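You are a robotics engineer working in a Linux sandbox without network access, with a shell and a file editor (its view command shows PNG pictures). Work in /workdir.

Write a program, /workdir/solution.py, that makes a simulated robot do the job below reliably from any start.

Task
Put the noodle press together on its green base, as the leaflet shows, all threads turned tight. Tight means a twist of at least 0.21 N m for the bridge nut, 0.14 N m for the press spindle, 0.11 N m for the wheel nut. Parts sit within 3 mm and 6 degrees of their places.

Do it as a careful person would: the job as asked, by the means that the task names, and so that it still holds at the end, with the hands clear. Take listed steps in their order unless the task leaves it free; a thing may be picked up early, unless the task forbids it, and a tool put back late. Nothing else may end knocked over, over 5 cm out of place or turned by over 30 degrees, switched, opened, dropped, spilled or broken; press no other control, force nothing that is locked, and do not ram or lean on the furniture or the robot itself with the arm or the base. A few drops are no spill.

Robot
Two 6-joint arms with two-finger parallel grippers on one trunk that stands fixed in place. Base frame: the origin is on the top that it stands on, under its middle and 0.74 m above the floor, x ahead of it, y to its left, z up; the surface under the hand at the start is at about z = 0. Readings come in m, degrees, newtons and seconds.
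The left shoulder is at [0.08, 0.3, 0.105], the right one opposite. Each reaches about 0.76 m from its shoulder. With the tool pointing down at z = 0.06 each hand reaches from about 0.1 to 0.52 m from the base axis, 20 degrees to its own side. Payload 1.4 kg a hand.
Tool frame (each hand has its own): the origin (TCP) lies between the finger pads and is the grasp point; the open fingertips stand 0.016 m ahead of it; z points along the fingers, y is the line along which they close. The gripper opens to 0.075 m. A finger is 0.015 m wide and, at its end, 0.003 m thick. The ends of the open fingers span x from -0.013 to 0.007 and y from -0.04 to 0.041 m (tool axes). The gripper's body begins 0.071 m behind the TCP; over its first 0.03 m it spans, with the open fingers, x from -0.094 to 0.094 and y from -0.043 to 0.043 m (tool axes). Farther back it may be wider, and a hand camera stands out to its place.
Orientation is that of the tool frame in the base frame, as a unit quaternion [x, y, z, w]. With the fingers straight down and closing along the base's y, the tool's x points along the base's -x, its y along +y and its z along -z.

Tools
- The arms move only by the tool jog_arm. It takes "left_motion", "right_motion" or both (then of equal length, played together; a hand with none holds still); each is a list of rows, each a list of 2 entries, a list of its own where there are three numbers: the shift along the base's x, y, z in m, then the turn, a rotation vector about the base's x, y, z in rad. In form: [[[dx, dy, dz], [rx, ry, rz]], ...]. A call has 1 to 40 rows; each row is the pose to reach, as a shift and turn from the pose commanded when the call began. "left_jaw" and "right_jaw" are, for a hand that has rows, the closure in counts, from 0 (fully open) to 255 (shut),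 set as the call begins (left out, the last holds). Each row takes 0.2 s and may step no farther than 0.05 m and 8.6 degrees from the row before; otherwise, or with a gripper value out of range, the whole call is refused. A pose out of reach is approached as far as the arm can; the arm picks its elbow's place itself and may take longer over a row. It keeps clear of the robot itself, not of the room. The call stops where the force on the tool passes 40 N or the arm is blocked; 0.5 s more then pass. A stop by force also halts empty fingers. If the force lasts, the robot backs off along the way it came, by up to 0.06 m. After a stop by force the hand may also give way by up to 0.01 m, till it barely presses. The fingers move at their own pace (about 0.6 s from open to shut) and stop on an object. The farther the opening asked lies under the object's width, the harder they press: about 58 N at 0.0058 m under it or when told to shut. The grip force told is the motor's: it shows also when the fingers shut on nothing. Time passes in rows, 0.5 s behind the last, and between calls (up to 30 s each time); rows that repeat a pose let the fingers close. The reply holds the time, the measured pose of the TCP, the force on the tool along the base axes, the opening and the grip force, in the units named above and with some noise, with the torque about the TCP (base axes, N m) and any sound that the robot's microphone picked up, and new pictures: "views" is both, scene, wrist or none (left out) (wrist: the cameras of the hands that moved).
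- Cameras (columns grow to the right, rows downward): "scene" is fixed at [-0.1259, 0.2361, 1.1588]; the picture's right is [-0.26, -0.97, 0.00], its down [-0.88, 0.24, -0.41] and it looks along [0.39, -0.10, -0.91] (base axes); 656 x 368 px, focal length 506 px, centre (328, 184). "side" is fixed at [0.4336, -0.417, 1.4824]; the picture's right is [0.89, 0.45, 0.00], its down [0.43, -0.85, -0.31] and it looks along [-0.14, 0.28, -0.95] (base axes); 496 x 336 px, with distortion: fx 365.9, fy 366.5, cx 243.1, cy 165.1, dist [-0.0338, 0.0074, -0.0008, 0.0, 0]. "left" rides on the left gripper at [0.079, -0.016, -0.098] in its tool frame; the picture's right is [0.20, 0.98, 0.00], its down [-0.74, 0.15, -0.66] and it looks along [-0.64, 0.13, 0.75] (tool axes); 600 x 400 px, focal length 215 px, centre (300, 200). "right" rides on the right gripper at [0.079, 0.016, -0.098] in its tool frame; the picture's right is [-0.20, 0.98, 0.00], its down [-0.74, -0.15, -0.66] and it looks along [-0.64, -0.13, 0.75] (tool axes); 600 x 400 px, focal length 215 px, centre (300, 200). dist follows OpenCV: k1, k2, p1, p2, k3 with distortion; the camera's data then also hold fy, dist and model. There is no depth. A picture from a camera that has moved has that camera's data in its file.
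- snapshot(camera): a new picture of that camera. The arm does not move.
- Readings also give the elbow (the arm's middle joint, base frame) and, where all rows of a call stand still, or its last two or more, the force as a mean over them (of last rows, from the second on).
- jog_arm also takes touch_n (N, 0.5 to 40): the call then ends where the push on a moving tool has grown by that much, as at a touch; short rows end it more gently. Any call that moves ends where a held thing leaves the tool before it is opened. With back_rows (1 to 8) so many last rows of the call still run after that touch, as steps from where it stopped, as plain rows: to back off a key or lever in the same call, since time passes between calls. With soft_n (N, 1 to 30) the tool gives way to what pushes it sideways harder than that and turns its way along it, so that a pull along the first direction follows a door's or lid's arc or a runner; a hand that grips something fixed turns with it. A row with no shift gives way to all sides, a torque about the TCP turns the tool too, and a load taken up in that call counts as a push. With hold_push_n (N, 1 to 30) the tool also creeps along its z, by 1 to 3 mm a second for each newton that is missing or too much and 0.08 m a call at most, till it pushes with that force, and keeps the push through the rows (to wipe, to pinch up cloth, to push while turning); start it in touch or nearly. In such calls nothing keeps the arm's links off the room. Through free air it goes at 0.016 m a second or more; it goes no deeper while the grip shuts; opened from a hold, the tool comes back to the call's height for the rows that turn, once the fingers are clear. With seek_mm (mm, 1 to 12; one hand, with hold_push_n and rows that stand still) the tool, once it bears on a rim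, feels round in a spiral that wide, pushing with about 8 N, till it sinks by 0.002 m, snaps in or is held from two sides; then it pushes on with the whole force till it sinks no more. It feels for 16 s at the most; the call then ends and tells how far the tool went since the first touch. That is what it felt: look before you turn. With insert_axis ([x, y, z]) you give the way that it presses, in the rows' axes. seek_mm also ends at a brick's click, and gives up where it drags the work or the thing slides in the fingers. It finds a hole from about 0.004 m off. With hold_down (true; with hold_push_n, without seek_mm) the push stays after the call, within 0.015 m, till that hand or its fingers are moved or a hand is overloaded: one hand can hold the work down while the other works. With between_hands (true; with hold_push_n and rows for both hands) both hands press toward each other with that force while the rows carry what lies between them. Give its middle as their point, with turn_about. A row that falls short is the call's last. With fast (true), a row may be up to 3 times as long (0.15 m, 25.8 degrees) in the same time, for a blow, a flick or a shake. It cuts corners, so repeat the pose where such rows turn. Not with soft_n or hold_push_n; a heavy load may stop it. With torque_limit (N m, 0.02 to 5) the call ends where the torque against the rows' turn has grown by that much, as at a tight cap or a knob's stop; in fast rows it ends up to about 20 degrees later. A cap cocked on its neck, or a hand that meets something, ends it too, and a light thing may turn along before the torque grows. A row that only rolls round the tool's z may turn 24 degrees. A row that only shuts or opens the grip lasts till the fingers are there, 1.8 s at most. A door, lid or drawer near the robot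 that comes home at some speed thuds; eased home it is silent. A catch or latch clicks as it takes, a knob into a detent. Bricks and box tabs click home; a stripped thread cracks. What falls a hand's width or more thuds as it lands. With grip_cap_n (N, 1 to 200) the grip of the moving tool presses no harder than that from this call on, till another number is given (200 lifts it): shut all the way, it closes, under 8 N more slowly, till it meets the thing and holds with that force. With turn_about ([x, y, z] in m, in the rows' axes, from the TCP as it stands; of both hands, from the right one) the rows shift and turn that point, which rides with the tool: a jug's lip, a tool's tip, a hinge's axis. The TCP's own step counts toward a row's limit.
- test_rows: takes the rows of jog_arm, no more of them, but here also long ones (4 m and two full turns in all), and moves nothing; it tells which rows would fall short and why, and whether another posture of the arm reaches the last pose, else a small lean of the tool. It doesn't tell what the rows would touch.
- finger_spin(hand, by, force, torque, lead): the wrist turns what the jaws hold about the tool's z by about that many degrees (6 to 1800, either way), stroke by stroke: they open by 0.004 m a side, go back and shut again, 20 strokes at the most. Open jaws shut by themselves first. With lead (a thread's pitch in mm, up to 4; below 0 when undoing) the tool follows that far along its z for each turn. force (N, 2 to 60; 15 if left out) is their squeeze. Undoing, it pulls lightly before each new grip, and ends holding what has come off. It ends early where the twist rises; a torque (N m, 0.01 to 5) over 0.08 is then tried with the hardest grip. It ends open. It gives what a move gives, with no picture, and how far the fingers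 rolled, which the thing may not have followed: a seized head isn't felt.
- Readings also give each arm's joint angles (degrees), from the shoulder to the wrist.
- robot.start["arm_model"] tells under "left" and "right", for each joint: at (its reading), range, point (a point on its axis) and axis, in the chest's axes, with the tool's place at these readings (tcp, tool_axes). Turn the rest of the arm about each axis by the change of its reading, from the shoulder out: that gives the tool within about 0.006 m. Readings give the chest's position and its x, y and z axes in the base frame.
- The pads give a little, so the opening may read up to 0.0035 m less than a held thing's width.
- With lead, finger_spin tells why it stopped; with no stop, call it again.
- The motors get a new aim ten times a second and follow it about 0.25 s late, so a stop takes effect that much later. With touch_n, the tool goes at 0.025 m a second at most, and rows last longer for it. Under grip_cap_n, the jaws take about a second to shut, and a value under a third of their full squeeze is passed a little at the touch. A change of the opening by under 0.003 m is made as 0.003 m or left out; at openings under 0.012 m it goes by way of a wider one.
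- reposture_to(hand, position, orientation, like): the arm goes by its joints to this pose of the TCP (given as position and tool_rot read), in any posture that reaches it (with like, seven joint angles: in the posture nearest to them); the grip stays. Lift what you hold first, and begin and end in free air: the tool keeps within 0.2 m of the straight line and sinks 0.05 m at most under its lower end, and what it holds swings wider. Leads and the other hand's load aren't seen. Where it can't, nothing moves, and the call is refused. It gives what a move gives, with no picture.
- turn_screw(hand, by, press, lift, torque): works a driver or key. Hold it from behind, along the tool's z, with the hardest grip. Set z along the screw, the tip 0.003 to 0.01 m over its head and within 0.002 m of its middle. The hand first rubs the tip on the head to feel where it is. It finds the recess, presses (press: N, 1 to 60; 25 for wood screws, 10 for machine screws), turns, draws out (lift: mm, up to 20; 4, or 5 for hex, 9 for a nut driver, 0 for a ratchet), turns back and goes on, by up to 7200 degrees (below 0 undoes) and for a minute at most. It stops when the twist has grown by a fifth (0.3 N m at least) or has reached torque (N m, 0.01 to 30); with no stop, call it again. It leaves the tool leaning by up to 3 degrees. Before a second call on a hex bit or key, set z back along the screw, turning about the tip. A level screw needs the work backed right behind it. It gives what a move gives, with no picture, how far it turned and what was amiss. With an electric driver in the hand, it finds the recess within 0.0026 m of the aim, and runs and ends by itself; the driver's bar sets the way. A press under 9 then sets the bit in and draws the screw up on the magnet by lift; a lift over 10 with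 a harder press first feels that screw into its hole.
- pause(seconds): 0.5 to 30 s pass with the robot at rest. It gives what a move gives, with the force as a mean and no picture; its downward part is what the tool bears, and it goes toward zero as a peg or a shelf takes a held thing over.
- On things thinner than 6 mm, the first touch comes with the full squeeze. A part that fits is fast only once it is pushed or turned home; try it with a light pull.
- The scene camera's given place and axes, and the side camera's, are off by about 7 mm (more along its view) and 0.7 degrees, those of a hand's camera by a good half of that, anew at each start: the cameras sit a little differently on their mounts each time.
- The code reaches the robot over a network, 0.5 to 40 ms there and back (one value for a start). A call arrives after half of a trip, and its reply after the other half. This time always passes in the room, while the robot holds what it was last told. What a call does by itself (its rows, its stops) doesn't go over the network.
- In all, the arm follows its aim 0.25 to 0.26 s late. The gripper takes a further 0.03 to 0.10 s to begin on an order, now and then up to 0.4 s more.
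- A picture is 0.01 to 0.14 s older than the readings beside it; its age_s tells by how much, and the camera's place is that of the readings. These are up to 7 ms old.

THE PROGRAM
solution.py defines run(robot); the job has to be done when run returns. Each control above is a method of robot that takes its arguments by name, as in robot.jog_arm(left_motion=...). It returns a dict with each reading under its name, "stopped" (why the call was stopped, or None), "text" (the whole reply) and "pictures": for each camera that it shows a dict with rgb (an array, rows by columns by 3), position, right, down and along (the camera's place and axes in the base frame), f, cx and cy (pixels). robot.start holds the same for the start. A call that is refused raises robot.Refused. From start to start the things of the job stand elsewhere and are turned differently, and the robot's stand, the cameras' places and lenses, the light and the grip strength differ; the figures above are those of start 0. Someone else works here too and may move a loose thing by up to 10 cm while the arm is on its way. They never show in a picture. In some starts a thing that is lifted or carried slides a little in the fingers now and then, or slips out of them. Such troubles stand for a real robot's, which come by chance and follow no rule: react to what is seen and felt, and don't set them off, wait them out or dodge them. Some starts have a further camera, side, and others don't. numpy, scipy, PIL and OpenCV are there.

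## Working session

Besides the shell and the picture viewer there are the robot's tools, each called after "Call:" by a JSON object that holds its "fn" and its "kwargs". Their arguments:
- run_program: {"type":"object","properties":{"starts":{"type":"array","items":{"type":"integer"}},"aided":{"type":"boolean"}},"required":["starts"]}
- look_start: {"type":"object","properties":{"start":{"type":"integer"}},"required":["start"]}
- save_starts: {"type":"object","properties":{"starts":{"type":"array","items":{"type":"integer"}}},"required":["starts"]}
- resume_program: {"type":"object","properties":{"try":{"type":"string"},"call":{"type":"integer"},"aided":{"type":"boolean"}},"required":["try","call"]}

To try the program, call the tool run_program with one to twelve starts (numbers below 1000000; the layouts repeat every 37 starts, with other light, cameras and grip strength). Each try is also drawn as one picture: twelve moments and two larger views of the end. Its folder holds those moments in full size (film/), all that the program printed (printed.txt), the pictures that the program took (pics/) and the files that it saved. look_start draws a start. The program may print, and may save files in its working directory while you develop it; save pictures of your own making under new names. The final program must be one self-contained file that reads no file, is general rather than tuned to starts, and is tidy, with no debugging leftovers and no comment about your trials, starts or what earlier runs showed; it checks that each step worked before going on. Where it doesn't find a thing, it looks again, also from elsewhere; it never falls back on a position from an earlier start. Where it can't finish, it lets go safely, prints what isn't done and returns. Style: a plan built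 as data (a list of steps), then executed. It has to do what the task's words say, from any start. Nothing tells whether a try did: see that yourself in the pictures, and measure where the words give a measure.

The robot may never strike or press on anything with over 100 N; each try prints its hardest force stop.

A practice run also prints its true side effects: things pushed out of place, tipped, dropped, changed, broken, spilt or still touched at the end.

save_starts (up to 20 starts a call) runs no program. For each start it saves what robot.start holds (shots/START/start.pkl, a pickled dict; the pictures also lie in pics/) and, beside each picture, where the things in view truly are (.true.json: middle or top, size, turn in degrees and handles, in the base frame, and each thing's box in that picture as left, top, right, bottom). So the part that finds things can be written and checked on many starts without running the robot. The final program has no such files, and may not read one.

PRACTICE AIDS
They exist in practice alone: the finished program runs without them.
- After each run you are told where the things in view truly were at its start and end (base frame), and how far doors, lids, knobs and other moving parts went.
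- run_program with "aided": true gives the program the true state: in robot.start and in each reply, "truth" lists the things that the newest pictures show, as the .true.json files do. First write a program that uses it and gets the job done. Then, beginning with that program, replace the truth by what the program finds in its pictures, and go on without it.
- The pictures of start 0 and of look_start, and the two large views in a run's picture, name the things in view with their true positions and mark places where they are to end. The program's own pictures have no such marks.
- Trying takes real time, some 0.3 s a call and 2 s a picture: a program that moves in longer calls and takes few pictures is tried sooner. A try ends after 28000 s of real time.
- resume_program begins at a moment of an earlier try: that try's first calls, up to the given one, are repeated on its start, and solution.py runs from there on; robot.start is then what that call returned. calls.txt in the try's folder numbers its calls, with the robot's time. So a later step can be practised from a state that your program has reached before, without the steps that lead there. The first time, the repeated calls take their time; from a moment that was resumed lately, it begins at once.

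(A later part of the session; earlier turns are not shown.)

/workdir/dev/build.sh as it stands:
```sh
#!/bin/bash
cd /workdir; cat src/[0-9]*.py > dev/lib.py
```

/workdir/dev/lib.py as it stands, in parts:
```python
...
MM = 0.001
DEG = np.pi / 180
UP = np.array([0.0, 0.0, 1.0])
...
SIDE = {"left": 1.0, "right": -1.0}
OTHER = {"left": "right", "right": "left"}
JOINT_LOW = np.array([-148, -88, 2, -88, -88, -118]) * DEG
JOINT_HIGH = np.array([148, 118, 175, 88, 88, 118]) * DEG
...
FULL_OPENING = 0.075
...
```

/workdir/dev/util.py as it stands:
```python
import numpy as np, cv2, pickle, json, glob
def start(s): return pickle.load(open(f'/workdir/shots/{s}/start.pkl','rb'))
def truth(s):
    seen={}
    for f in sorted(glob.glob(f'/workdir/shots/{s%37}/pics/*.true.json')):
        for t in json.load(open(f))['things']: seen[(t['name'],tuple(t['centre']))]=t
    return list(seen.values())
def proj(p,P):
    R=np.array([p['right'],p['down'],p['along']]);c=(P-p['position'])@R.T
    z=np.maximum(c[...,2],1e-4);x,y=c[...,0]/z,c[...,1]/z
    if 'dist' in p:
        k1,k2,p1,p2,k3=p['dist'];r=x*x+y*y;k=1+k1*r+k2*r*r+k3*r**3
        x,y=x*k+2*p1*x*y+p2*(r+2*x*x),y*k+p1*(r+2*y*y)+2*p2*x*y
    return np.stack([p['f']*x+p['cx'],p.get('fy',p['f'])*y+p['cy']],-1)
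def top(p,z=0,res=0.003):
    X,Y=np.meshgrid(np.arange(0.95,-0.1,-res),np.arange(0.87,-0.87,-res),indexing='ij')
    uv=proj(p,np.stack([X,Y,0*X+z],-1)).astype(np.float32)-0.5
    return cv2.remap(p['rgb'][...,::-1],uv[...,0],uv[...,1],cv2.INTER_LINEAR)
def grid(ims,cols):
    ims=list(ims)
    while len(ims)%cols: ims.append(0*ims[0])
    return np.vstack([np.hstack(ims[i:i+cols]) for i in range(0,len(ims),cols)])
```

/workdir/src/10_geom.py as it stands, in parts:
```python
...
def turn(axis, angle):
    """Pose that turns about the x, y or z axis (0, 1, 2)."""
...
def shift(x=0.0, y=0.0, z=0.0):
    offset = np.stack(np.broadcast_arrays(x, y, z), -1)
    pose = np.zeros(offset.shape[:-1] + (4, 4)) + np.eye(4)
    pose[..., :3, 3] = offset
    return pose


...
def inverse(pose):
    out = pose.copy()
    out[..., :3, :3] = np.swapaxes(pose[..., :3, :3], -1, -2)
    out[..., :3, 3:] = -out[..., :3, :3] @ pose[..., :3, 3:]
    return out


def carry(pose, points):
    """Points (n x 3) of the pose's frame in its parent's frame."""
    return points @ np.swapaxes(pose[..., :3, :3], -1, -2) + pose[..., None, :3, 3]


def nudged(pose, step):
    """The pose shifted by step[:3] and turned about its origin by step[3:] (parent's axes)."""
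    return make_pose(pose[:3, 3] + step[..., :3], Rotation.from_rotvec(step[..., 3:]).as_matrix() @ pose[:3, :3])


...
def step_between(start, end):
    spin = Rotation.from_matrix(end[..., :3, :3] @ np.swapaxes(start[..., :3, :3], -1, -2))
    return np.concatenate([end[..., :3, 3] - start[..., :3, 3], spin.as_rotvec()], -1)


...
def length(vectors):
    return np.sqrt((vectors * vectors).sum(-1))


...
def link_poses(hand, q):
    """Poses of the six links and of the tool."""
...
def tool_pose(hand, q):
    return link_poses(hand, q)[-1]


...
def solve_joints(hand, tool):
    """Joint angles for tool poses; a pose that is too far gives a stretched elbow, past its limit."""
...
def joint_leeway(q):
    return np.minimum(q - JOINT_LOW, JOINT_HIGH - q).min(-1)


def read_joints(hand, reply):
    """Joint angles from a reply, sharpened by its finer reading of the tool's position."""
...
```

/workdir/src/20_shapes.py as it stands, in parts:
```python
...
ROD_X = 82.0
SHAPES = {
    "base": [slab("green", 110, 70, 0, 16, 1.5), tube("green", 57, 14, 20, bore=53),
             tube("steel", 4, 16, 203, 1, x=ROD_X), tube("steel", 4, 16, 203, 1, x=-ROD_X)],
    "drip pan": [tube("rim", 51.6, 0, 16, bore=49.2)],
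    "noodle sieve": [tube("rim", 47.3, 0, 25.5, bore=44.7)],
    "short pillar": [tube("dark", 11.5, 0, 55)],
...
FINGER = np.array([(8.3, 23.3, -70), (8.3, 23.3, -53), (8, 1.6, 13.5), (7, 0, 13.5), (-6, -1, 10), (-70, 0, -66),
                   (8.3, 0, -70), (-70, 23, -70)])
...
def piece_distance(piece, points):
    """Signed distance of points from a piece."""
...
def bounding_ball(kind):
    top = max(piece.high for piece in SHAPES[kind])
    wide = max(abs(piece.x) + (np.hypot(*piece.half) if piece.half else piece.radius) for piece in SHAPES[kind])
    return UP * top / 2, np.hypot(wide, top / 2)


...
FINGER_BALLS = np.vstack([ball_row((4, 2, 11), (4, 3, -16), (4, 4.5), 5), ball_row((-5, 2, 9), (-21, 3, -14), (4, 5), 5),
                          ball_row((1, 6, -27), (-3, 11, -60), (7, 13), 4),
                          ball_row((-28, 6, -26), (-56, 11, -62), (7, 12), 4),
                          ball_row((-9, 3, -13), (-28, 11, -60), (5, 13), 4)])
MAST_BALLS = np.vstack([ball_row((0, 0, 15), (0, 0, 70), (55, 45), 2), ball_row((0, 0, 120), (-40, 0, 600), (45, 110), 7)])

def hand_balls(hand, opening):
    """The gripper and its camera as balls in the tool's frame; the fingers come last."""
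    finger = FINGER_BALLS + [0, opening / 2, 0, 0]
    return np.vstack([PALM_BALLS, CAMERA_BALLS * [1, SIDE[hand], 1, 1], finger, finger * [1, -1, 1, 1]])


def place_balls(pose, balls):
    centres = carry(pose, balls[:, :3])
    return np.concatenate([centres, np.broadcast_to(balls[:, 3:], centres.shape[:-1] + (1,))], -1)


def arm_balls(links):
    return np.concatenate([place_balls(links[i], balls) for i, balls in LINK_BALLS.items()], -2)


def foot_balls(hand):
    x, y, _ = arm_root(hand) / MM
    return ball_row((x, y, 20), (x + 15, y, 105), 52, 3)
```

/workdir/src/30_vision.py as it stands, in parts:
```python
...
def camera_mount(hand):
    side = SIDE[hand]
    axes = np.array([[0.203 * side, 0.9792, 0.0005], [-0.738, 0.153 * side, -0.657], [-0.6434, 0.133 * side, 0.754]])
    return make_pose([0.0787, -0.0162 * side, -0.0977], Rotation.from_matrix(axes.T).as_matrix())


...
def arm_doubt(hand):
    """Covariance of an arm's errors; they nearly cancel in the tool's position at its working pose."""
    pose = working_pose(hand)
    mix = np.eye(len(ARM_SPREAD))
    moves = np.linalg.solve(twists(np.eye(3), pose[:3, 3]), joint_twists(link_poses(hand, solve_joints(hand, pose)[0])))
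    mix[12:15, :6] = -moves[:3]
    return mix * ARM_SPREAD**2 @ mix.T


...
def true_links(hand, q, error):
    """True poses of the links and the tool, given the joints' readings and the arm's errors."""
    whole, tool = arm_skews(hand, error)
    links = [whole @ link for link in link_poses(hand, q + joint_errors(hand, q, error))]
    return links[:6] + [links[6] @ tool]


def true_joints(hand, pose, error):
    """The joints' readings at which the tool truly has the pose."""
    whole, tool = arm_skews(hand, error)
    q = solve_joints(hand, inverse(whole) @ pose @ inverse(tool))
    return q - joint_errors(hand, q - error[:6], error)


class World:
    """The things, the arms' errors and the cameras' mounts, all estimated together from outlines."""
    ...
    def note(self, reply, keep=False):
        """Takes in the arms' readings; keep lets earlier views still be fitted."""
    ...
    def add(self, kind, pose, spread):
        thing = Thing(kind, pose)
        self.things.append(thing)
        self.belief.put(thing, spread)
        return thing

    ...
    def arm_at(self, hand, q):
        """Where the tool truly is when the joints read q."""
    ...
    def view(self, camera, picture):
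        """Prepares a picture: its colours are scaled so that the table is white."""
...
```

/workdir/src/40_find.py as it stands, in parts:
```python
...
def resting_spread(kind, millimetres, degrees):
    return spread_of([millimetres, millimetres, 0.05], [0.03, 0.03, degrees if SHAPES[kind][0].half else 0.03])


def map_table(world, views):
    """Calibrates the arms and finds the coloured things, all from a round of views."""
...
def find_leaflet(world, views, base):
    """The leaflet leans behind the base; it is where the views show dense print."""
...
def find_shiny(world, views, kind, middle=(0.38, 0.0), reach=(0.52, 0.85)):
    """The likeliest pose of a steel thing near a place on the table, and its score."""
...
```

```bash
cd /workdir; sed -i 's/solve_joints(hand, pose)\[0\]/solve_joints(hand, pose)/' src/30_vision.py; cat > src/50_motion.py <<'EOF'


# ---------------------------------------------------------------- free space and ways through it

class Trouble(Exception):
    """Something did not go as planned."""


AMPLE = 0.04


@lru_cache(None)
def body_balls(kind):
    """Points all through a thing, as balls without size."""
    points = []
    for piece in SHAPES[kind]:
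        if piece.half:
            section = list(product(*(np.linspace(-half, half, int(half / 0.008) + 2) for half in piece.half)))
        else:
            section = [radius * np.array([np.cos(angle), np.sin(angle)]) for radius in np.arange(piece.radius, 0, -0.018)
                       for angle in np.linspace(0, 2 * np.pi, int(radius / 0.003) + 5, endpoint=False)]
        heights = np.linspace(piece.low, piece.high, int((piece.high - piece.low) / 0.02) + 2)
        points += [(*spot, height, 0) for spot in section for height in heights]
    return np.array(points)


def gaps_between(balls, others):
    """Distances between the surfaces of each ball and each other ball."""
    first, second = balls[..., :3], np.swapaxes(others[..., :3], -1, -2)
    square = (first**2).sum(-1, keepdims=True) - 2 * first @ second + (second**2).sum(-2, keepdims=True)
    return np.sqrt(np.maximum(square, 0)) - balls[..., 3:] - others[..., None, :, 3]


class Space:
    """The room that one arm has, with its jaws at some opening and perhaps a load (kind, pose in the tool)."""

    def __init__(self, world, hand, opening, load=None, without=(), other_q=None):
        self.hand, self.error, other = hand, world.belief["arm", hand], OTHER[hand]
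        self.carried = hand_balls(hand, opening)
        self.fingers = slice(len(self.carried) - 2 * len(FINGER_BALLS), len(self.carried))
        if load:
            self.carried = np.vstack([self.carried, place_balls(load[1], body_balls(load[0]))])
        things = [(thing.kind, world.pose(thing)) for thing in world.things if thing.holder != hand and thing not in without]
        self.obstacles = [(SHAPES[kind], inverse(pose)) for kind, pose in things]
        self.bounds = np.float32([place_balls(pose, np.r_[bounding_ball(kind)][None])[0] for kind, pose in things])
        links = true_links(other, world.stances[other].q if other_q is None else other_q, world.belief["arm", other])
        self.robot = np.float32(np.vstack([MAST_BALLS, foot_balls(hand), foot_balls(other), arm_balls(links),
                                           place_balls(links[-1], HAND_HULL)]))
        self.floor = 0.0

    def joints(self, poses):
        return true_joints(self.hand, poses, self.error)

    def room(self, q):
        """For rows of joint angles, the least distance to anything (AMPLE at most)."""
        if len(q) > 400:
            return np.concatenate([self.room(q[i:i + 400]) for i in range(0, len(q), 400)])
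        links = true_links(self.hand, q, self.error)
        arm, carried = np.float32(arm_balls(links)), np.float32(place_balls(links[-1], self.carried))
        balls = np.concatenate([carried, arm[:, 3:]], 1).reshape(-1, 4)
        gaps = np.minimum(balls[:, 2] - balls[:, 3] - self.floor, gaps_between(balls, self.robot).min(-1))
        for (pieces, into), near in zip(self.obstacles, gaps_between(self.bounds, balls) < AMPLE):
            if near.any():
                local = carry(into, balls[near, :3])
                gaps[near] = np.min([gaps[near]] + [piece_distance(piece, local) - balls[near, 3] for piece in pieces], 0)
        gaps = gaps.reshape(len(q), len(self.carried) + arm.shape[1] - 3) - 3 * MM
        gaps[:, self.fingers] += 7 * MM
        own = gaps_between(carried[:, ::2], arm[:, :11]).min((1, 2))
        return np.minimum(np.minimum(gaps.min(1), own), AMPLE)

    def ease(self, poses):
        """For tool poses: 1 where they are comfortable, 0 or less where they can't be taken."""
        q = self.joints(poses.reshape(-1, 4, 4))
        ease = np.minimum((joint_leeway(q) - 2.5 * DEG) / (6 * DEG), 1)
        ease[ease > 0] = np.minimum(ease[ease > 0], (self.room(q[ease > 0]) - 2 * MM) / (4 * MM))
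        return ease.reshape(poses.shape[:-2])

    def way(self, start, goal):
        """Postures between which the arm can move straight in its joints."""
        ends = np.array([start, goal])
        rooms, random = self.room(ends), np.random.default_rng(0)
        for margin, tries in ((0.025, 120), (0.014, 400), (0.007, 1200)):

            def reach(first, last):
                q = np.linspace(first, last, int(joint_travel(last - first) / margin) + 2)
                wanted = np.minimum(margin, (rooms - 1.5 * MM + 0.15 * joint_travel(q[:, None] - ends)).min(1))
                for i in range(0, len(q), 16):
                    blocked = np.flatnonzero(self.room(q[i:i + 16]) < wanted[i:i + 16])
                    if len(blocked):
                        return q[max(i + blocked[0] - 2, 0)]
                return last

            way = connect(start, goal, reach, tries, random)
            if way:
                return shorten(way, reach)
        raise Trouble("there is no free way for the arm")


def joint_travel(change):
    """About how far any point of the arm moves for a change of its joints."""
    return length(change * [0.5, 0.5, 0.45, 0.27, 0.2, 0.14])


def connect(start, goal, reach, tries, random):
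    """Grows a tree of postures from either end till they meet."""
    if reach(start, goal) is goal:
        return [start, goal]
    trees = [[start]], [[goal]]

    def grow(tree, target):
        branch = tree[joint_travel(np.array([branch[-1] for branch in tree]) - target).argmin()]
        end = reach(branch[-1], target)
        if joint_travel(end - branch[-1]) > 0:
            tree.append(branch + [end])
        return end

    for attempt in range(tries):
        own, other = trees[attempt % 2], trees[1 - attempt % 2]
        upward = np.array([0, -0.5, -0.3, 0, 0, 0]) + random.normal(size=6) * [0.4, 0.3, 0.3, 0.4, 0.4, 0.6]
        target = own[random.integers(len(own))][-1] + random.uniform(0.1, 1) * upward
        end = grow(own, np.clip(target, JOINT_LOW + 4 * DEG, JOINT_HIGH - 4 * DEG))
        if own[-1][-1] is end and grow(other, end) is end:
            return trees[0][-1] + trees[1][-1][-2::-1]
    return None


def shorten(way, reach):
    for _ in range(2 if len(way) > 2 else 0):
        rest = [q for first, last in zip(way, way[1:]) for q in np.linspace(first, last, 4)[1:]]
        way = way[:1]
        while rest:
            farthest = next((i for i in range(len(rest) - 1, 0, -1) if reach(way[-1], rest[i]) is rest[i]), 0)
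            way, rest = way + [rest[farthest]], rest[farthest + 1:]
    return way


# ---------------------------------------------------------------- moving an arm

def paced(hand, q, speed):
    """Rows along a finely given path that start and end gently."""
    poses = tool_pose(hand, q)
    steps = step_between(poses[:-1], poses[1:])
    rows = np.max([length(steps[:, :3]) / 0.045, length(steps[:, 3:]) / (8 * DEG),
                   np.abs(np.diff(q, axis=0)).max(1) / (12 * DEG)], 0) / speed
    done = np.r_[0, np.cumsum(rows + 1e-9)]
    shares = np.r_[0.3, 0.7, np.ones(int(done[-1])), 0.6, 0.25] if done[-1] > 0.4 else np.ones(1)
    return np.array([np.interp(np.cumsum(shares) / shares.sum() * done[-1], done, joint) for joint in q.T]).T


class Arm:
    """Moves one arm in true coordinates.  Its aim is the posture it would have if nothing held it back."""

    def __init__(self, robot, world, hand):
        self.robot, self.world, self.hand = robot, world, hand
        self.aim, self.reply, self.held = self.q, robot.start, None
        self.keep_stances = False

    @property
    def q(self):
        return self.world.stances[self.hand].q

    @property
    def opening(self):
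        return self.world.stances[self.hand].opening

    @property
    def pose(self):
        return self.world.tool(self.hand)

    @property
    def aimed_pose(self):
        return self.world.arm_at(self.hand, self.aim + self.world.belief[self.world.stances[self.hand]])[0]

    def joints(self, poses):
        belief = self.world.belief
        return true_joints(self.hand, poses, belief["arm", self.hand]) - belief[self.world.stances[self.hand]]

    def space(self, without=()):
        load = self.held and (self.held.kind, self.world.local(self.held))
        return Space(self.world, self.hand, self.opening, load, without)

    def follow(self, q, rest=0, pressing=False, opening=None, **options):
        """Runs through postures, one a row; tells whether it came to their end."""
        q = np.vstack([q, np.tile(q[-1], (rest, 1))])
        if opening is not None:
            options[self.hand + "_jaw"] = int(np.clip(round(255 * (1 - opening / FULL_OPENING)), 0, 255))
        views = options.pop("views", "none")
        for i in range(0, len(q), 40):
            rows = step_between(tool_pose(self.hand, self.aim), tool_pose(self.hand, q[i:i + 40]))
            options[self.hand + "_motion"] = rows.reshape(-1, 2, 3).tolist()
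            self.reply = self.robot.jog_arm(views=views if i + 40 >= len(q) else "none", **options)
            self.world.note(self.reply, self.keep_stances)
            whole = not self.reply["stopped"] and "out of reach" not in self.reply["text"]
            self.aim = q[i:i + 40][-1] if pressing and whole else self.q
            if not whole:
                return False
        return True

    def glide(self, pose, speed=0.6, **options):
        """Moves the tool in a straight line."""
        start = self.aimed_pose
        q = self.joints(nudged(start, np.linspace(0, 1, 30)[:, None] * step_between(start, pose)))
        return self.follow(paced(self.hand, q, speed), **options)

    def travel(self, goal, space=None, **options):
        """Moves to a posture round whatever is in the way."""
        way = (space or self.space()).way(self.aim, goal)
        return self.follow(np.vstack([paced(self.hand, np.linspace(first, last, 40), 0.8 if self.held else 1.0)
                                      for first, last in zip(way, way[1:])]), **options)

    def settle(self, pose, within=0.7 * MM, tries=4):
        """Makes up for the joints' friction till the tool is at the pose."""
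        for _ in range(tries):
            miss = step_between(self.pose, pose)
            if length(miss[:3]) < within and length(miss[3:]) < 0.7 * DEG:
                break
            self.glide(pose)

    def stay(self, rows=1, **options):
        return self.follow(np.tile(self.aim, (rows, 1)), **{"pressing": True, **options})
EOF
python - <<'EOF'
p='/workdir/src/20_shapes.py';s=open(p).read()
s=s.replace('''MAST_BALLS =''','''HAND_HULL = np.array([(-40, 0, -100, 75), (-15, 0, -35, 65), (70, 0, -105, 45)]) * MM
MAST_BALLS =''')
open(p,'w').write(s)
EOF
cat > src/60_plan.py <<'EOF'


# ---------------------------------------------------------------- choosing hand and grip

Hold = namedtuple("Hold", "pose width opening merit")
Transfer = namedtuple("Transfer", "hand hold take goal")


def holds(width, opening, low, tilts, radius=0.0, azimuths=(0,), merit=0.0):
    """Ways to hold a thing (mm, degrees), with the best tilt first.

    The fingertips reach down to low.  They close on the thing's axis, or on a wall at that radius.
    """
    found = []
    for (rank, tilt), azimuth, side in product(enumerate(tilts), azimuths, (1, -1) if radius else (1,)):
        tool = turn(1, np.pi - tilt * DEG) @ shift(z=-6 * MM)
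        depth = -carry(tool, FINGER[2:5] * MM)[:, 2].min()
        pose = turn(2, azimuth * DEG) @ shift(0, side * radius * MM, low * MM + depth) @ tool
        found.append(Hold(pose, width * MM, opening * MM, merit - 0.08 * rank))
    return found


HOLDS = {
    "drip pan": holds(2.4, 18, 6, (15, 0, 30, -15, 45), radius=50.4),
    "noodle sieve": holds(2.6, 18, 15, (15, 0, 30, -15, 45), radius=46),
    "short pillar": holds(23, 40, 34, (61, 58, 64, 40, 20, 0, -20)),
    "tall pillar": holds(23, 40, 48, (45, 55, 35, 65, 20, 0, -20)),
    "barrel yoke": holds(69, 75, 2.5, (30, 40, 20, 0, -20), azimuths=(42, -42, 0)),
    "noodle die": holds(54.6, 68, 6.5, (15, 30, 0, 45, -20)),
    "dough barrel": holds(50, 70, 28, (30, 45, 15, 0, 55, -20)),
    "wooden plunger": holds(40, 58, 63, (35, 45, 25, 60, 10, -10)),
    "thrust pad": holds(19.4, 34, 9.5, (30, 40, 20, 50, 0, -20)),
    "press bridge": holds(30, 48, 3, (30, 40, 20, 0, -20))
    + holds(26, 44, 16, (30, 40, 50, 20, 0), azimuths=(30, 60, 90, -30, -60), merit=-0.4),
    "bridge nut": holds(28, 44, 4, (42, 35, 46, 25, 0, -20)),
    "press spindle": holds(26, 42, 31, (65, 55, 75, 45, 90, 35, 105, -60, -45, -75, -90)),
    "hand wheel": holds(9.5, 22, 2.5, (35, 42, 25, 0, -20), radius=40.7),
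    "wheel nut": holds(24, 40, 3, (42, 35, 46, 25, 0, -20)),
}
FOLDS = {"barrel yoke": 2, "press bridge": 2, "hand wheel": 6}
HOVER = 0.05
PARK = np.array([50, -35, 105, 70, 0, 0]) * DEG


def mirrored(hand, q):
    """A posture given for the left arm, for either arm."""
    return q * [SIDE[hand], 1, 1, 1, SIDE[hand], SIDE[hand]]


def symmetries(kind, steps=36):
    count = FOLDS.get(kind, steps)
    return turn(2, np.arange(count) * 2 * np.pi / count)


def column_ease(space, tools, rise):
    """How easily the tool takes each pose and moves straight up from it."""
    heights = np.linspace(0, rise, int(rise / 0.04) + 2)
    ease = np.where(np.abs(tools[..., 2, 1]) < 0.15, 1.0, 0.0)
    for height in np.roll(heights, 1):
        ease[ease > 0] = np.minimum(ease[ease > 0], space.ease(shift(z=height) @ tools[ease > 0]))
    return ease


def comfort(space, tools, rise):
    """Like column_ease, with a liking for much room and a straight wrist."""
    ease = column_ease(space, tools, rise)
    q = space.joints(shift(z=0.02) @ tools[ease > 0])
    ease[ease > 0] += 1 + 10 * space.room(q) - 0.25 * q[:, 4] ** 2 - 0.05 * q[:, 5] ** 2
    return np.where(ease > 0, ease, -np.inf)


class Chooser:
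    """Works out who takes a thing how, and whether it must be set down on the way."""

    def __init__(self, world, thing):
        self.world, self.thing = world, thing
        self.options = list(product(SIDE, HOLDS[thing.kind]))
        self.spaces = {(hand, opening): Space(world, hand, opening, None, [thing], mirrored(OTHER[hand], PARK))
                       for hand, opening in {(hand, hold.opening) for hand, hold in self.options}}

    def rate(self, option, poses, rise, steps=36):
        """The comfort of a hand and hold, for poses of the thing and each of its symmetries."""
        hand, hold = option
        tools = poses[..., None, :, :] @ symmetries(self.thing.kind, steps) @ hold.pose
        return comfort(self.spaces[hand, hold.opening], tools, rise) + hold.merit / 2

    def free_spots(self):
        kind = self.thing.kind
        yaws = np.arange(0, 360 / FOLDS[kind], 30) if kind in FOLDS else [0]
        x, y, yaw = np.array(list(product(np.arange(0.14, 0.56, 0.03), np.arange(-0.54, 0.55, 0.03), yaws))).T
        spots = shift(x, y) @ turn(2, yaw * DEG)
        space = next(iter(self.spaces.values()))
        points = carry(spots, body_balls(kind)[body_balls(kind)[:, 2] == 0, :3] + 0.01 * UP)
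        room = np.min([piece_distance(piece, carry(into, points)).min(1) for pieces, into in space.obstacles for piece in pieces], 0)
        return spots[room > 0.014], np.minimum(room[room > 0.014], 0.03)

    def choose(self, goal, rise):
        """The next transfer: to the goal (then its own goal is None), or to a spot on the table."""
        now = self.world.pose(self.thing)
        takes = [self.rate(option, now, HOVER) for option in self.options]
        take = np.array([rates.max() for rates in takes])
        put = np.array([self.rate(option, goal, rise).max() for option in self.options])
        if take.max() < 0 or put.max() < 0:
            raise Trouble("neither hand can " + ("take it" if take.max() < 0 else "reach its place"))
        best, spot = (take + put).argmax(), None
        if min(take[best], put[best]) < 1:
            spots, room = self.free_spots()
            first, second = ({i: np.minimum(self.rate(self.options[i], spots, HOVER, 12).max(1), ends[i] + 0.5) + ends[i]
                              for i in np.argsort(-ends)[:4] if ends[i] > 0} for ends in (take, put))
            total = np.max(list(first.values()), 0) + np.max(list(second.values()), 0) + 30 * room
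            if total.max(initial=-np.inf) > 2 * (take[best] + put[best]) + 1.5:
                best, spot = max(first, key=lambda i: first[i][total.argmax()]), spots[total.argmax()]
            elif take[best] + put[best] < 0:
                raise Trouble("there is no spot to change the grip at")
        hand, hold = self.options[best]
        return Transfer(hand, hold, symmetries(self.thing.kind)[takes[best].argmax()] @ hold.pose, spot)
EOF
cat > src/70_job.py <<'EOF'


# ---------------------------------------------------------------- the job

Step = namedtuple("Step", "kind x seat entry torque")
PLAN = [
    Step("drip pan", 0, 16, 20, 0),
    Step("noodle sieve", 0, 19, 32, 0),
    Step("short pillar", ROD_X, 16, 203, 0),
    Step("short pillar", -ROD_X, 16, 203, 0),
    Step("barrel yoke", 0, 71, 203, 0),
    Step("noodle die", 0, 81, 87, 0),
    Step("dough barrel", 0, 85, 95, 0),
    Step("wooden plunger", 0, 85, 145, 0),
    Step("thrust pad", 0, 156, 164, 0),
    Step("tall pillar", ROD_X, 81, 203, 0),
    Step("tall pillar", -ROD_X, 81, 203, 0),
    Step("press bridge", 0, 181, 203, 0),
    Step("bridge nut", ROD_X, 195, 203, 0.21),
    Step("bridge nut", -ROD_X, 195, 203, 0.21),
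    Step("press spindle", 0, 175, 205, 0.14),
    Step("hand wheel", 0, 224, 246, 0),
    Step("wheel nut", 0, 236, 246, 0.11),
]
SURVEY = np.array([[-12, -15, 87, 80, -8, -72], [-2, -22, 99, 78, -33, -99], [54, 6, 84, 73, -53, -106],
                   [89, -20, 108, 81, -64, -104], [1, -24, 104, 81, 42, 104], [58, -18, 94, 81, 21, 72]]) * DEG


class Job:
    def __init__(self, robot):
        self.robot, self.world = robot, World()
        self.world.note(robot.start)
        self.arms = {hand: Arm(robot, self.world, hand) for hand in SIDE}
        self.base = None

    def rise(self, arm):
        """Lifts the tool straight up, leaning it outward as much as the wrist needs."""
        start = arm.pose
        tilts = np.arange(0, 60, 2)[:, None] * DEG * np.r_[0, 0, 0, -np.sin(arm.q[0]), np.cos(arm.q[0]), 0]
        path = [arm.q]
        for height in np.arange(0.015, 0.28 - start[2, 3], 0.015):
            q = arm.joints(shift(z=height) @ nudged(start, tilts))
            path.append(q[np.minimum(joint_leeway(q), 3 * DEG).argmax()])
        if len(path) > 1:
            arm.follow(paced(arm.hand, np.array(path), 0.5))

    def gather(self):
        world = self.world
        views = [world.view(camera, picture) for camera, picture in self.robot.start["pictures"].items()]
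        for arm in self.arms.values():
            arm.keep_stances = True
        for arm in self.arms.values():
            self.rise(arm)
        for hand, postures in (("left", [PARK]), ("right", [*SURVEY, PARK]), ("left", [*SURVEY, PARK])):
            arm = self.arms[hand]
            for q in postures:
                space = arm.space()
                space.floor = 0.2
                arm.travel(mirrored(hand, q), space, rest=2, views="none" if q is PARK else "wrist")
                if q is not PARK:
                    views.append(world.view(hand, arm.reply["pictures"][hand]))
        for camera in sorted(set(world.mounts) - set(SIDE)):
            views.append(world.view(camera, self.robot.snapshot(camera=camera)["pictures"][camera]))
        for arm in self.arms.values():
            arm.keep_stances = False
        return views

    def survey(self):
        world, views = self.world, self.gather()
        map_table(world, views)
        self.base = next(thing for thing in world.things if thing.kind == "base")
        find_leaflet(world, views, self.base)
        for kind in ("noodle sieve", "drip pan", "press spindle"):
            world.add(kind, find_shiny(world, views, kind)[0], resting_spread(kind, 2, 5))

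    def seat_pose(self, step):
        return self.world.pose(self.base) @ shift(step.x * MM, 0, step.seat * MM)
EOF
cd dev; cat > t13.py <<'EOF'
from tv import *
from util import start
for q in [*SURVEY,PARK]:
    L=link_poses('left',q);b=place_balls(L[-1],hand_balls('left',0.075));print(L[-1][:3,3].round(3),(b[:,2]-b[:,3]).min().round(3),(L[-1]@camera_mount('left'))[:3,3].round(2))
class Fake:
    def __init__(s,n): s.start=start(n);s.P={h:tool_pose(h,read_joints(h,s.start)) for h in SIDE};s.rows=0;s.low=9;s.lee=9;s.n=0
    def snapshot(s,camera): return s.start
    def jog_arm(s,**k):
        s.n+=1
        for h in SIDE:
            if h+'_motion' in k:
                r=np.array(k[h+'_motion']).reshape(-1,6);P=nudged(s.P[h],r);d=step_between(np.r_[s.P[h][None],P[:-1]],P);assert length(d[:,:3]).max()<0.05 and length(d[:,3:]).max()<0.15
                s.P[h]=P[-1];s.rows+=len(r);s.lee=min(s.lee,joint_leeway(solve_joints(h,P)).min()/DEG)
                if s.n>2: s.low=min(s.low,P[:,2,3].min())
        o=dict(s.start,stopped=None)
        for h in SIDE:
            q=solve_joints(h,s.P[h])/DEG;g=SIDE[h];o[h+'_joint angles']=[-g*q[0],q[1],0,q[2],q[3],g*q[4]+90,-g*q[5]];o[h+'_position']=s.P[h][:3,3];o[h+'_tool_rot']=Rotation.from_matrix(s.P[h][:3,:3]).as_quat()
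        return o
if __name__=='__main__':
  for n in (0,1,25,27,30):
    f=Fake(n);t=time.time();Job(f).gather();print(n,f.n,f.rows,round(f.low,3),round(f.lee,1),round(time.time()-t,1))
EOF
bash build.sh; export OMP_NUM_THREADS=1; python t13.py
```

```text
[0.304 0.182 0.281] 0.248 [0.23 0.13 0.37]
[0.288 0.165 0.294] 0.267 [0.26 0.16 0.42]
[0.391 0.486 0.297] 0.263 [0.36 0.51 0.42]
[0.232 0.501 0.317] 0.265 [0.18 0.52 0.43]
[0.266 0.447 0.291] 0.271 [0.23 0.44 0.41]
[0.1   0.55  0.271] 0.24 [0.03 0.5  0.36]
[0.188 0.452 0.249] 0.234 [0.12 0.35 0.27]
0 19 332 0.242 -38.3 6.7
1 19 330 0.242 -36.8 6.7
25 19 331 0.242 -36.9 6.6
27 19 331 0.242 -37.6 6.6
30 19 331 0.242 -37.3 6.9
```

```bash
cd /workdir; python - <<'EOF'
p='src/50_motion.py';s=open(p).read()
s=s.replace('''        return np.minimum(np.minimum(gaps.min(1), own), AMPLE)
''','''        wrist_out = carry(inverse(links[0]), links[4][:, None, :3, 3])[:, 0, 0] - 0.05
        return np.min([gaps.min(1), own, wrist_out], 0).clip(None, AMPLE)
''')
open(p,'w').write(s)
EOF
sed -i 's/^PARK = .*/PARK = np.array([50, -25, 92, 70, 0, 0]) * DEG/' src/60_plan.py
cd dev; bash build.sh; export OMP_NUM_THREADS=1; python - <<'EOF'
from t13 import *
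j=Job(Fake(0));sp=Space(j.world,'left',0.075,other_q=mirrored('right',PARK))
Q=[*SURVEY,PARK]
for fl in (0,0.2):
  sp.floor=fl
  for a,b in zip(Q,Q[1:]): print((sp.room(np.linspace(a,b,9))*1000).round())
EOF
```

```text
[0.304 0.182 0.281] 0.248 [0.23 0.13 0.37]
[0.288 0.165 0.294] 0.267 [0.26 0.16 0.42]
[0.391 0.486 0.297] 0.263 [0.36 0.51 0.42]
[0.232 0.501 0.317] 0.265 [0.18 0.52 0.43]
[0.266 0.447 0.291] 0.271 [0.23 0.44 0.41]
[0.1   0.55  0.271] 0.24 [0.03 0.5  0.36]
[0.216 0.486 0.289] 0.275 [0.15 0.38 0.31]
[40. 40. 40. 40. 40. 40. 40. 40. 40.]
[40. 40. 40. 40. 40. 40. 40. 40. 40.]
[40. 40. 40. 40. 40. 40. 40. 40. 40.]
[40. 40. 40. 40. 40. 40. 40. 40. 40.]
[40. 40. 40. 40. 40. 40. 40. 40. 40.]
[40. 40. 40. 40. 40. 40. 40. 40. 40.]
[22. 22. 21. 20. 19. 19. 18. 17. 16.]
[16. 19. 22. 25. 27. 28. 28. 28. 27.]
[27. 28. 28. 28. 27. 26. 24. 21. 18.]
[ 18.  17.  12. -17. -24. -20.  -7.  14.  13.]
[13. 14. 15. 16. 17. 18. 18. 19. 20.]
[20. 19. 18. 17. 16. 15. 14. 13. 12.]
```

```bash
cd /workdir; df -h . | tail -1; head -12 runs/006_start0/calls.txt | cut -c1-200; python - <<'EOF'
p='src/50_motion.py';s=open(p).read()
s=s.replace("balls[:, 2] - balls[:, 3] - self.floor,","balls[:, 2] - balls[:, 3],")
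s=s.replace("        self.floor = 0.0\n","")
open(p,'w').write(s)
p='src/70_job.py';s=open(p).read()
a=s.index('SURVEY = ');b=s.index('class Job')
s=s[:a]+'''OUTLOOKS = np.array([[-12, -15, 87, 80, -8, -72], [-2, -22, 99, 78, -33, -99], [54, 6, 84, 73, -53, -106],
                     [89, -20, 108, 81, -64, -104], [58, -18, 94, 81, 21, 72], [1, -24, 104, 81, 42, 104]]) * DEG
SURVEY = [*OUTLOOKS[:4], PARK, *OUTLOOKS[4:], PARK]


'''+s[b:]
s=s.replace('[*SURVEY, PARK]','SURVEY')
s=s.replace('''                space = arm.space()
                space.floor = 0.2
                arm.travel(mirrored(hand, q), space, rest=2, views="none" if q is PARK else "wrist")
''','''                arm.travel(mirrored(hand, q), **({} if q is PARK else PICTURE))
''')
s=s.replace('OUTLOOKS = ','PICTURE = {"rest": 2, "views": "wrist"}\nOUTLOOKS = ',1)
open(p,'w').write(s)
import pickle,cv2,numpy as np
L=pickle.load(open('runs/006_start0/log.pkl','rb'))
print(np.abs(cv2.imread('runs/006_start0/pics/003_left.png')[...,::-1].astype(int)-L[3][2]['pictures']['left']['rgb']).max(),np.abs(cv2.imread('runs/006_start0/pics/000_left.png')[...,::-1].astype(int)-L[0][2]['pictures']['left']['rgb']).max())
print({k:v for k,v in L[3][2]['pictures']['left'].items() if k!='rgb'},list(L[3][2]))
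print(str(L[3][2]['truth'])[:600])
EOF
cd dev; bash build.sh; export OMP_NUM_THREADS=1; python t13.py | tail -5
```

```text
/dev/vda        252G  2.1G   80G   3% /
1 2.3 s jog_arm
2 4.7 s jog_arm
3 7.8 s jog_arm
4 10.3 s jog_arm
5 13.7 s jog_arm
6 16.0 s jog_arm
7 16.1 s snapshot
8 20.6 s jog_arm
9 25.1 s jog_arm
10 28.9 s jog_arm
0 0
{'position': array([0.2331, 0.1308, 0.3708]), 'right': array([-0.8286,  0.2877, -0.4804]), 'down': array([-0.0073,  0.8523,  0.5231]), 'along': array([ 0.5599,  0.4369, -0.7041]), 'f': 214.9, 'cx': 300.0, 'cy': 200.0, 'age_s': 0.031} ['stopped', 'text', 'time', 'left_position', 'left_tool_rot', 'left_force', 'left_mean force', 'left_torque', 'left_gripper_width', 'left_finger_force', 'left_joint angles', 'left_elbow', 'right_position', 'right_tool_rot', 'right_force', 'right_mean force', 'right_torque', 'right_gripper_width', 'right_finger_force', 'right_joint angles', 'right_elbow', "left joints allow a turn about the tool's z of", "right joints allow a turn about the tool's z of", 'chest position', 'chest axes', 'truth', 'pictures']
[{'name': 'drip pan', 'centre': [0.304, 0.275, 0.009], 'size': [0.104, 0.104, 0.017], 'yaw': 25.0, 'tilt': 0, 'foot_top_z': [0.0, 0.017]}, {'name': 'noodle sieve', 'centre': [0.206, 0.447, 0.013], 'size': [0.096, 0.096, 0.026], 'yaw': -155.0, 'tilt': 0, 'foot_top_z': [0.0, 0.026]}, {'name': 'barrel yoke', 'centre': [0.443, 0.292, 0.008], 'size': [0.194, 0.067, 0.016], 'yaw': -87.0, 'tilt': 0, 'foot_top_z': [0.0, 0.016]}, {'name': 'noodle die', 'centre': [0.074, -0.165, 0.007], 'size': [0.055, 0.055, 0.014], 'yaw': -35.0, 'tilt': 0, 'foot_top_z': [0.0, 0.014]}, {'name': 'dough barrel', 'centre'
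0 19 294 0.255 -38.3 0.3
1 19 299 0.252 -36.8 0.2
25 19 297 0.252 -36.9 0.2
27 19 293 0.252 -37.6 0.2
30 19 300 0.256 -37.3 0.2
```

```bash
cd /workdir; ls -la src dev; wc -l src/*; cat dev/build.sh; cat src/00_head.py src/10_geom.py
```

```text
dev:
total 276
drwxr-xr-x 3 agent agent  4096 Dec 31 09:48 .
drwxr-xr-x 9 agent agent  4096 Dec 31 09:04 ..
drwxr-xr-x 2 agent agent  4096 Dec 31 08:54 __pycache__
-rwxr-xr-x 1 agent agent    56 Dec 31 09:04 build.sh
-rw-r--r-- 1 agent agent   727 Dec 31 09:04 col.py
-rw-r--r-- 1 agent agent   226 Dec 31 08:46 crop.py
-rw-r--r-- 1 agent agent  2621 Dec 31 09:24 dims.py
-rw-r--r-- 1 agent agent  2494 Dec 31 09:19 dims2.py
-rw-r--r-- 1 agent agent  3711 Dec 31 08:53 ex.py
-rw-r--r-- 1 agent agent  4358 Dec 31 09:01 fing.pkl
-rw-r--r-- 1 agent agent  1283 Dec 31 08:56 fing0.py
-rw-r--r-- 1 agent agent  4986 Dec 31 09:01 fing1.py
-rw-r--r-- 1 agent agent  2280 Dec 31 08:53 kin.py
-rw-r--r-- 1 agent agent   949 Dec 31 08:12 kin0.py
-rw-r--r-- 1 agent agent 73673 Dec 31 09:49 lib.py
-rw-r--r-- 1 agent agent   698 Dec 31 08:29 mont.py
-rw-r--r-- 1 agent agent   490 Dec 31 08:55 ov0.py
-rw-r--r-- 1 agent agent 64709 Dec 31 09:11 poses.pkl
-rw-r--r-- 1 agent agent  2297 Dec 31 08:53 survey_opt.py
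-rw-r--r-- 1 agent agent   626 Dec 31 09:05 t1.py
-rw-r--r-- 1 agent agent  1461 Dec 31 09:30 t10.py
-rw-r--r-- 1 agent agent   598 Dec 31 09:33 t11.py
-rw-r--r-- 1 agent agent   374 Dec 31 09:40 t12.py
-rw-r--r-- 1 agent agent  1323 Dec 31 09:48 t13.py
-rw-r--r-- 1 agent agent  2744 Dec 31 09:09 t2.py
-rw-r--r-- 1 agent agent  1223 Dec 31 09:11 t3.py
-rw-r--r-- 1 agent agent  3024 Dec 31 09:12 t4.py
-rw-r--r-- 1 agent agent  1196 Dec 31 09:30 t5.py
-rw-r--r-- 1 agent agent   357 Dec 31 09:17 t6.py
-rw-r--r-- 1 agent agent   428 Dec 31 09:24 t7.py
-rw-r--r-- 1 agent agent   835 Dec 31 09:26 t8.py
-rw-r--r-- 1 agent agent  1295 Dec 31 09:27 t9.py
-rw-r--r-- 1 agent agent  1386 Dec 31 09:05 tv.py
-rw-r--r-- 1 agent agent  1129 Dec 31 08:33 util.py
-rw-r--r-- 1 agent agent   743 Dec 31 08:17 ws.py

src:
total 100
drwxr-xr-x 2 agent agent  4096 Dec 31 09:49 .
drwxr-xr-x 9 agent agent  4096 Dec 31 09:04 ..
-rw-r--r-- 1 agent agent   606 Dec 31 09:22 00_head.py
-rw-r--r-- 1 agent agent  5600 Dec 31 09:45 10_geom.py
-rw-r--r-- 1 agent agent 10164 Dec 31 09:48 20_shapes.py
-rw-r--r-- 1 agent agent 24676 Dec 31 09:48 30_vision.py
-rw-r--r-- 1 agent agent 12650 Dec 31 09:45 40_find.py
-rw-r--r-- 1 agent agent 10593 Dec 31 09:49 50_motion.py
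-rw-r--r-- 1 agent agent  6006 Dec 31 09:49 60_plan.py
-rw-r--r-- 1 agent agent  3378 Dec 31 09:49 70_job.py
   21 src/00_head.py
  152 src/10_geom.py
  200 src/20_shapes.py
  471 src/30_vision.py
  233 src/40_find.py
  220 src/50_motion.py
  116 src/60_plan.py
   77 src/70_job.py
 1490 total
#!/bin/bash
cd /workdir; cat src/[0-9]*.py > dev/lib.py
"""Assembles the noodle press on its green base.

The hand cameras find the parts and, from the same pictures, calibrate the arms.  Each step
of PLAN is then planned (hand, grip, way), carried out and checked by sight and by feel.
"""
from collections import namedtuple
from dataclasses import dataclass
from functools import lru_cache
from itertools import compress, product

import cv2
import numpy as np
from scipy.linalg import cho_factor, cho_solve
from scipy.ndimage import gaussian_filter1d
from scipy.spatial.transform import Rotation

MM = 0.001
DEG = np.pi / 180
UP = np.array([0.0, 0.0, 1.0])


# ---------------------------------------------------------------- poses (4 x 4, may be stacked)

def turn(axis, angle):
    """Pose that turns about the x, y or z axis (0, 1, 2)."""
    angle = np.asarray(angle, float)
    i, j = (axis + 1) % 3, (axis + 2) % 3
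    pose = np.zeros(angle.shape + (4, 4))
    pose[..., axis, axis] = pose[..., 3, 3] = 1
    pose[..., i, i] = pose[..., j, j] = np.cos(angle)
    pose[..., j, i] = np.sin(angle)
    pose[..., i, j] = -pose[..., j, i]
    return pose


def shift(x=0.0, y=0.0, z=0.0):
    offset = np.stack(np.broadcast_arrays(x, y, z), -1)
    pose = np.zeros(offset.shape[:-1] + (4, 4)) + np.eye(4)
    pose[..., :3, 3] = offset
    return pose


def make_pose(position, rotation):
    pose = shift(*np.moveaxis(np.asarray(position), -1, 0))
    pose[..., :3, :3] = rotation
    return pose


def inverse(pose):
    out = pose.copy()
    out[..., :3, :3] = np.swapaxes(pose[..., :3, :3], -1, -2)
    out[..., :3, 3:] = -out[..., :3, :3] @ pose[..., :3, 3:]
    return out


def carry(pose, points):
    """Points (n x 3) of the pose's frame in its parent's frame."""
    return points @ np.swapaxes(pose[..., :3, :3], -1, -2) + pose[..., None, :3, 3]


def nudged(pose, step):
    """The pose shifted by step[:3] and turned about its origin by step[3:] (parent's axes)."""
    return make_pose(pose[:3, 3] + step[..., :3], Rotation.from_rotvec(step[..., 3:]).as_matrix() @ pose[:3, :3])


def spread_of(millimetres, degrees):
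    return np.r_[np.broadcast_to(millimetres, 3) * MM, np.broadcast_to(degrees, 3) * DEG]


def step_between(start, end):
    spin = Rotation.from_matrix(end[..., :3, :3] @ np.swapaxes(start[..., :3, :3], -1, -2))
    return np.concatenate([end[..., :3, 3] - start[..., :3, 3], spin.as_rotvec()], -1)


def twists(axes, origin):
    """Columns: motion (at the base's origin) of shifts along and turns about three axes."""
    out = np.zeros((6, 6))
    out[:3, :3] = out[3:, 3:] = axes
    out[:3, 3:] = np.cross(origin, axes.T).T
    return out


def length(vectors):
    return np.sqrt((vectors * vectors).sum(-1))


def unit(vectors):
    return vectors / np.maximum(length(vectors), 1e-12)[..., None]


def yaw_of(pose):
    return np.arctan2(pose[..., 1, 0], pose[..., 0, 0])


def wrap(angle, period=2 * np.pi):
    return (angle + period / 2) % period - period / 2


def ramp(value, zero, one):
    return np.clip((value - zero) / (one - zero), 0, 1)


# ---------------------------------------------------------------- arm kinematics

SIDE = {"left": 1.0, "right": -1.0}
OTHER = {"left": "right", "right": "left"}
JOINT_LOW = np.array([-148, -85, 26, -88, -80, -118]) * DEG
JOINT_HIGH = np.array([148, 118, 172, 88, 80, 118]) * DEG
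JOINT_AXES = (2, 1, 1, 1, 2, 0)
SHOULDER, UPPER_ARM, FOREARM, WRIST = 0.02, 0.264, (0.245, 0.06), 0.074
FLANGE = shift(0.1663, 0, -0.044) @ turn(1, np.pi / 2)
FULL_OPENING = 0.075


def arm_root(hand):
    return np.array([0.06, 0.3 * SIDE[hand], 0.105])


def link_poses(hand, q):
    """Poses of the six links and of the tool."""
    links = [shift(*arm_root(hand)) @ turn(2, q[..., 0])]
    links.append(links[-1] @ shift(SHOULDER) @ turn(1, q[..., 1]))
    links.append(links[-1] @ shift(z=UPPER_ARM) @ turn(1, q[..., 2] - np.pi / 2))
    links.append(links[-1] @ shift(FOREARM[0], 0, FOREARM[1]) @ turn(1, q[..., 3]))
    links.append(links[-1] @ shift(WRIST) @ turn(2, q[..., 4]))
    links.append(links[-1] @ turn(0, q[..., 5]))
    return links + [links[-1] @ FLANGE]


def tool_pose(hand, q):
    return link_poses(hand, q)[-1]


def joint_twists(links):
    axes = np.array([link[:3, axis] for link, axis in zip(links, JOINT_AXES)])
    points = np.array([link[:3, 3] for link in links[:6]])
    return np.c_[np.cross(points, axes), axes].T


def solve_joints(hand, tool):
    """Joint angles for tool poses; a pose that is too far gives a stretched elbow, past its limit."""
    wrist = tool @ inverse(FLANGE)
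    at = wrist[..., :3, 3] - arm_root(hand)
    swing = np.arctan2(at[..., 1], at[..., 0])
    local = turn(2, -swing) @ wrist
    pitch = np.arctan2(-local[..., 2, 0], local[..., 0, 0])
    out = np.hypot(at[..., 0], at[..., 1]) - SHOULDER - WRIST * np.cos(pitch)
    high = at[..., 2] + WRIST * np.sin(pitch)
    fore = np.hypot(*FOREARM)
    bend = np.arccos(np.clip((out**2 + high**2 - UPPER_ARM**2 - fore**2) / (2 * UPPER_ARM * fore), -1, 1))
    shoulder = np.arctan2(out, high) - np.arctan2(fore * np.sin(bend), UPPER_ARM + fore * np.cos(bend))
    elbow = bend + np.arctan2(FOREARM[1], FOREARM[0])
    return np.stack([swing, shoulder, elbow, pitch + np.pi / 2 - shoulder - elbow,
                     np.arcsin(np.clip(local[..., 1, 0], -1, 1)),
                     np.arctan2(-local[..., 1, 2], local[..., 1, 1])], -1)


def joint_leeway(q):
    return np.minimum(q - JOINT_LOW, JOINT_HIGH - q).min(-1)


def read_joints(hand, reply):
    """Joint angles from a reply, sharpened by its finer reading of the tool's position."""
    told, side = reply[hand + "_joint angles"], SIDE[hand]
    q = np.array([-side * told[0], told[1], told[3], told[4], side * (told[5] - 90), -side * told[6]]) * DEG
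    links = link_poses(hand, q)
    pose = make_pose(reply[hand + "_position"], Rotation.from_quat(reply[hand + "_tool_rot"]).as_matrix())
    weight = 1 / np.repeat([0.12 * MM, 0.05 * DEG], 3)
    slope = weight[:, None] * np.linalg.solve(twists(np.eye(3), pose[:3, 3]), joint_twists(links))
    return q + np.linalg.solve(slope.T @ slope + np.eye(6) / (0.035 * DEG) ** 2,
                               slope.T @ (weight * step_between(links[-1], pose)))
```

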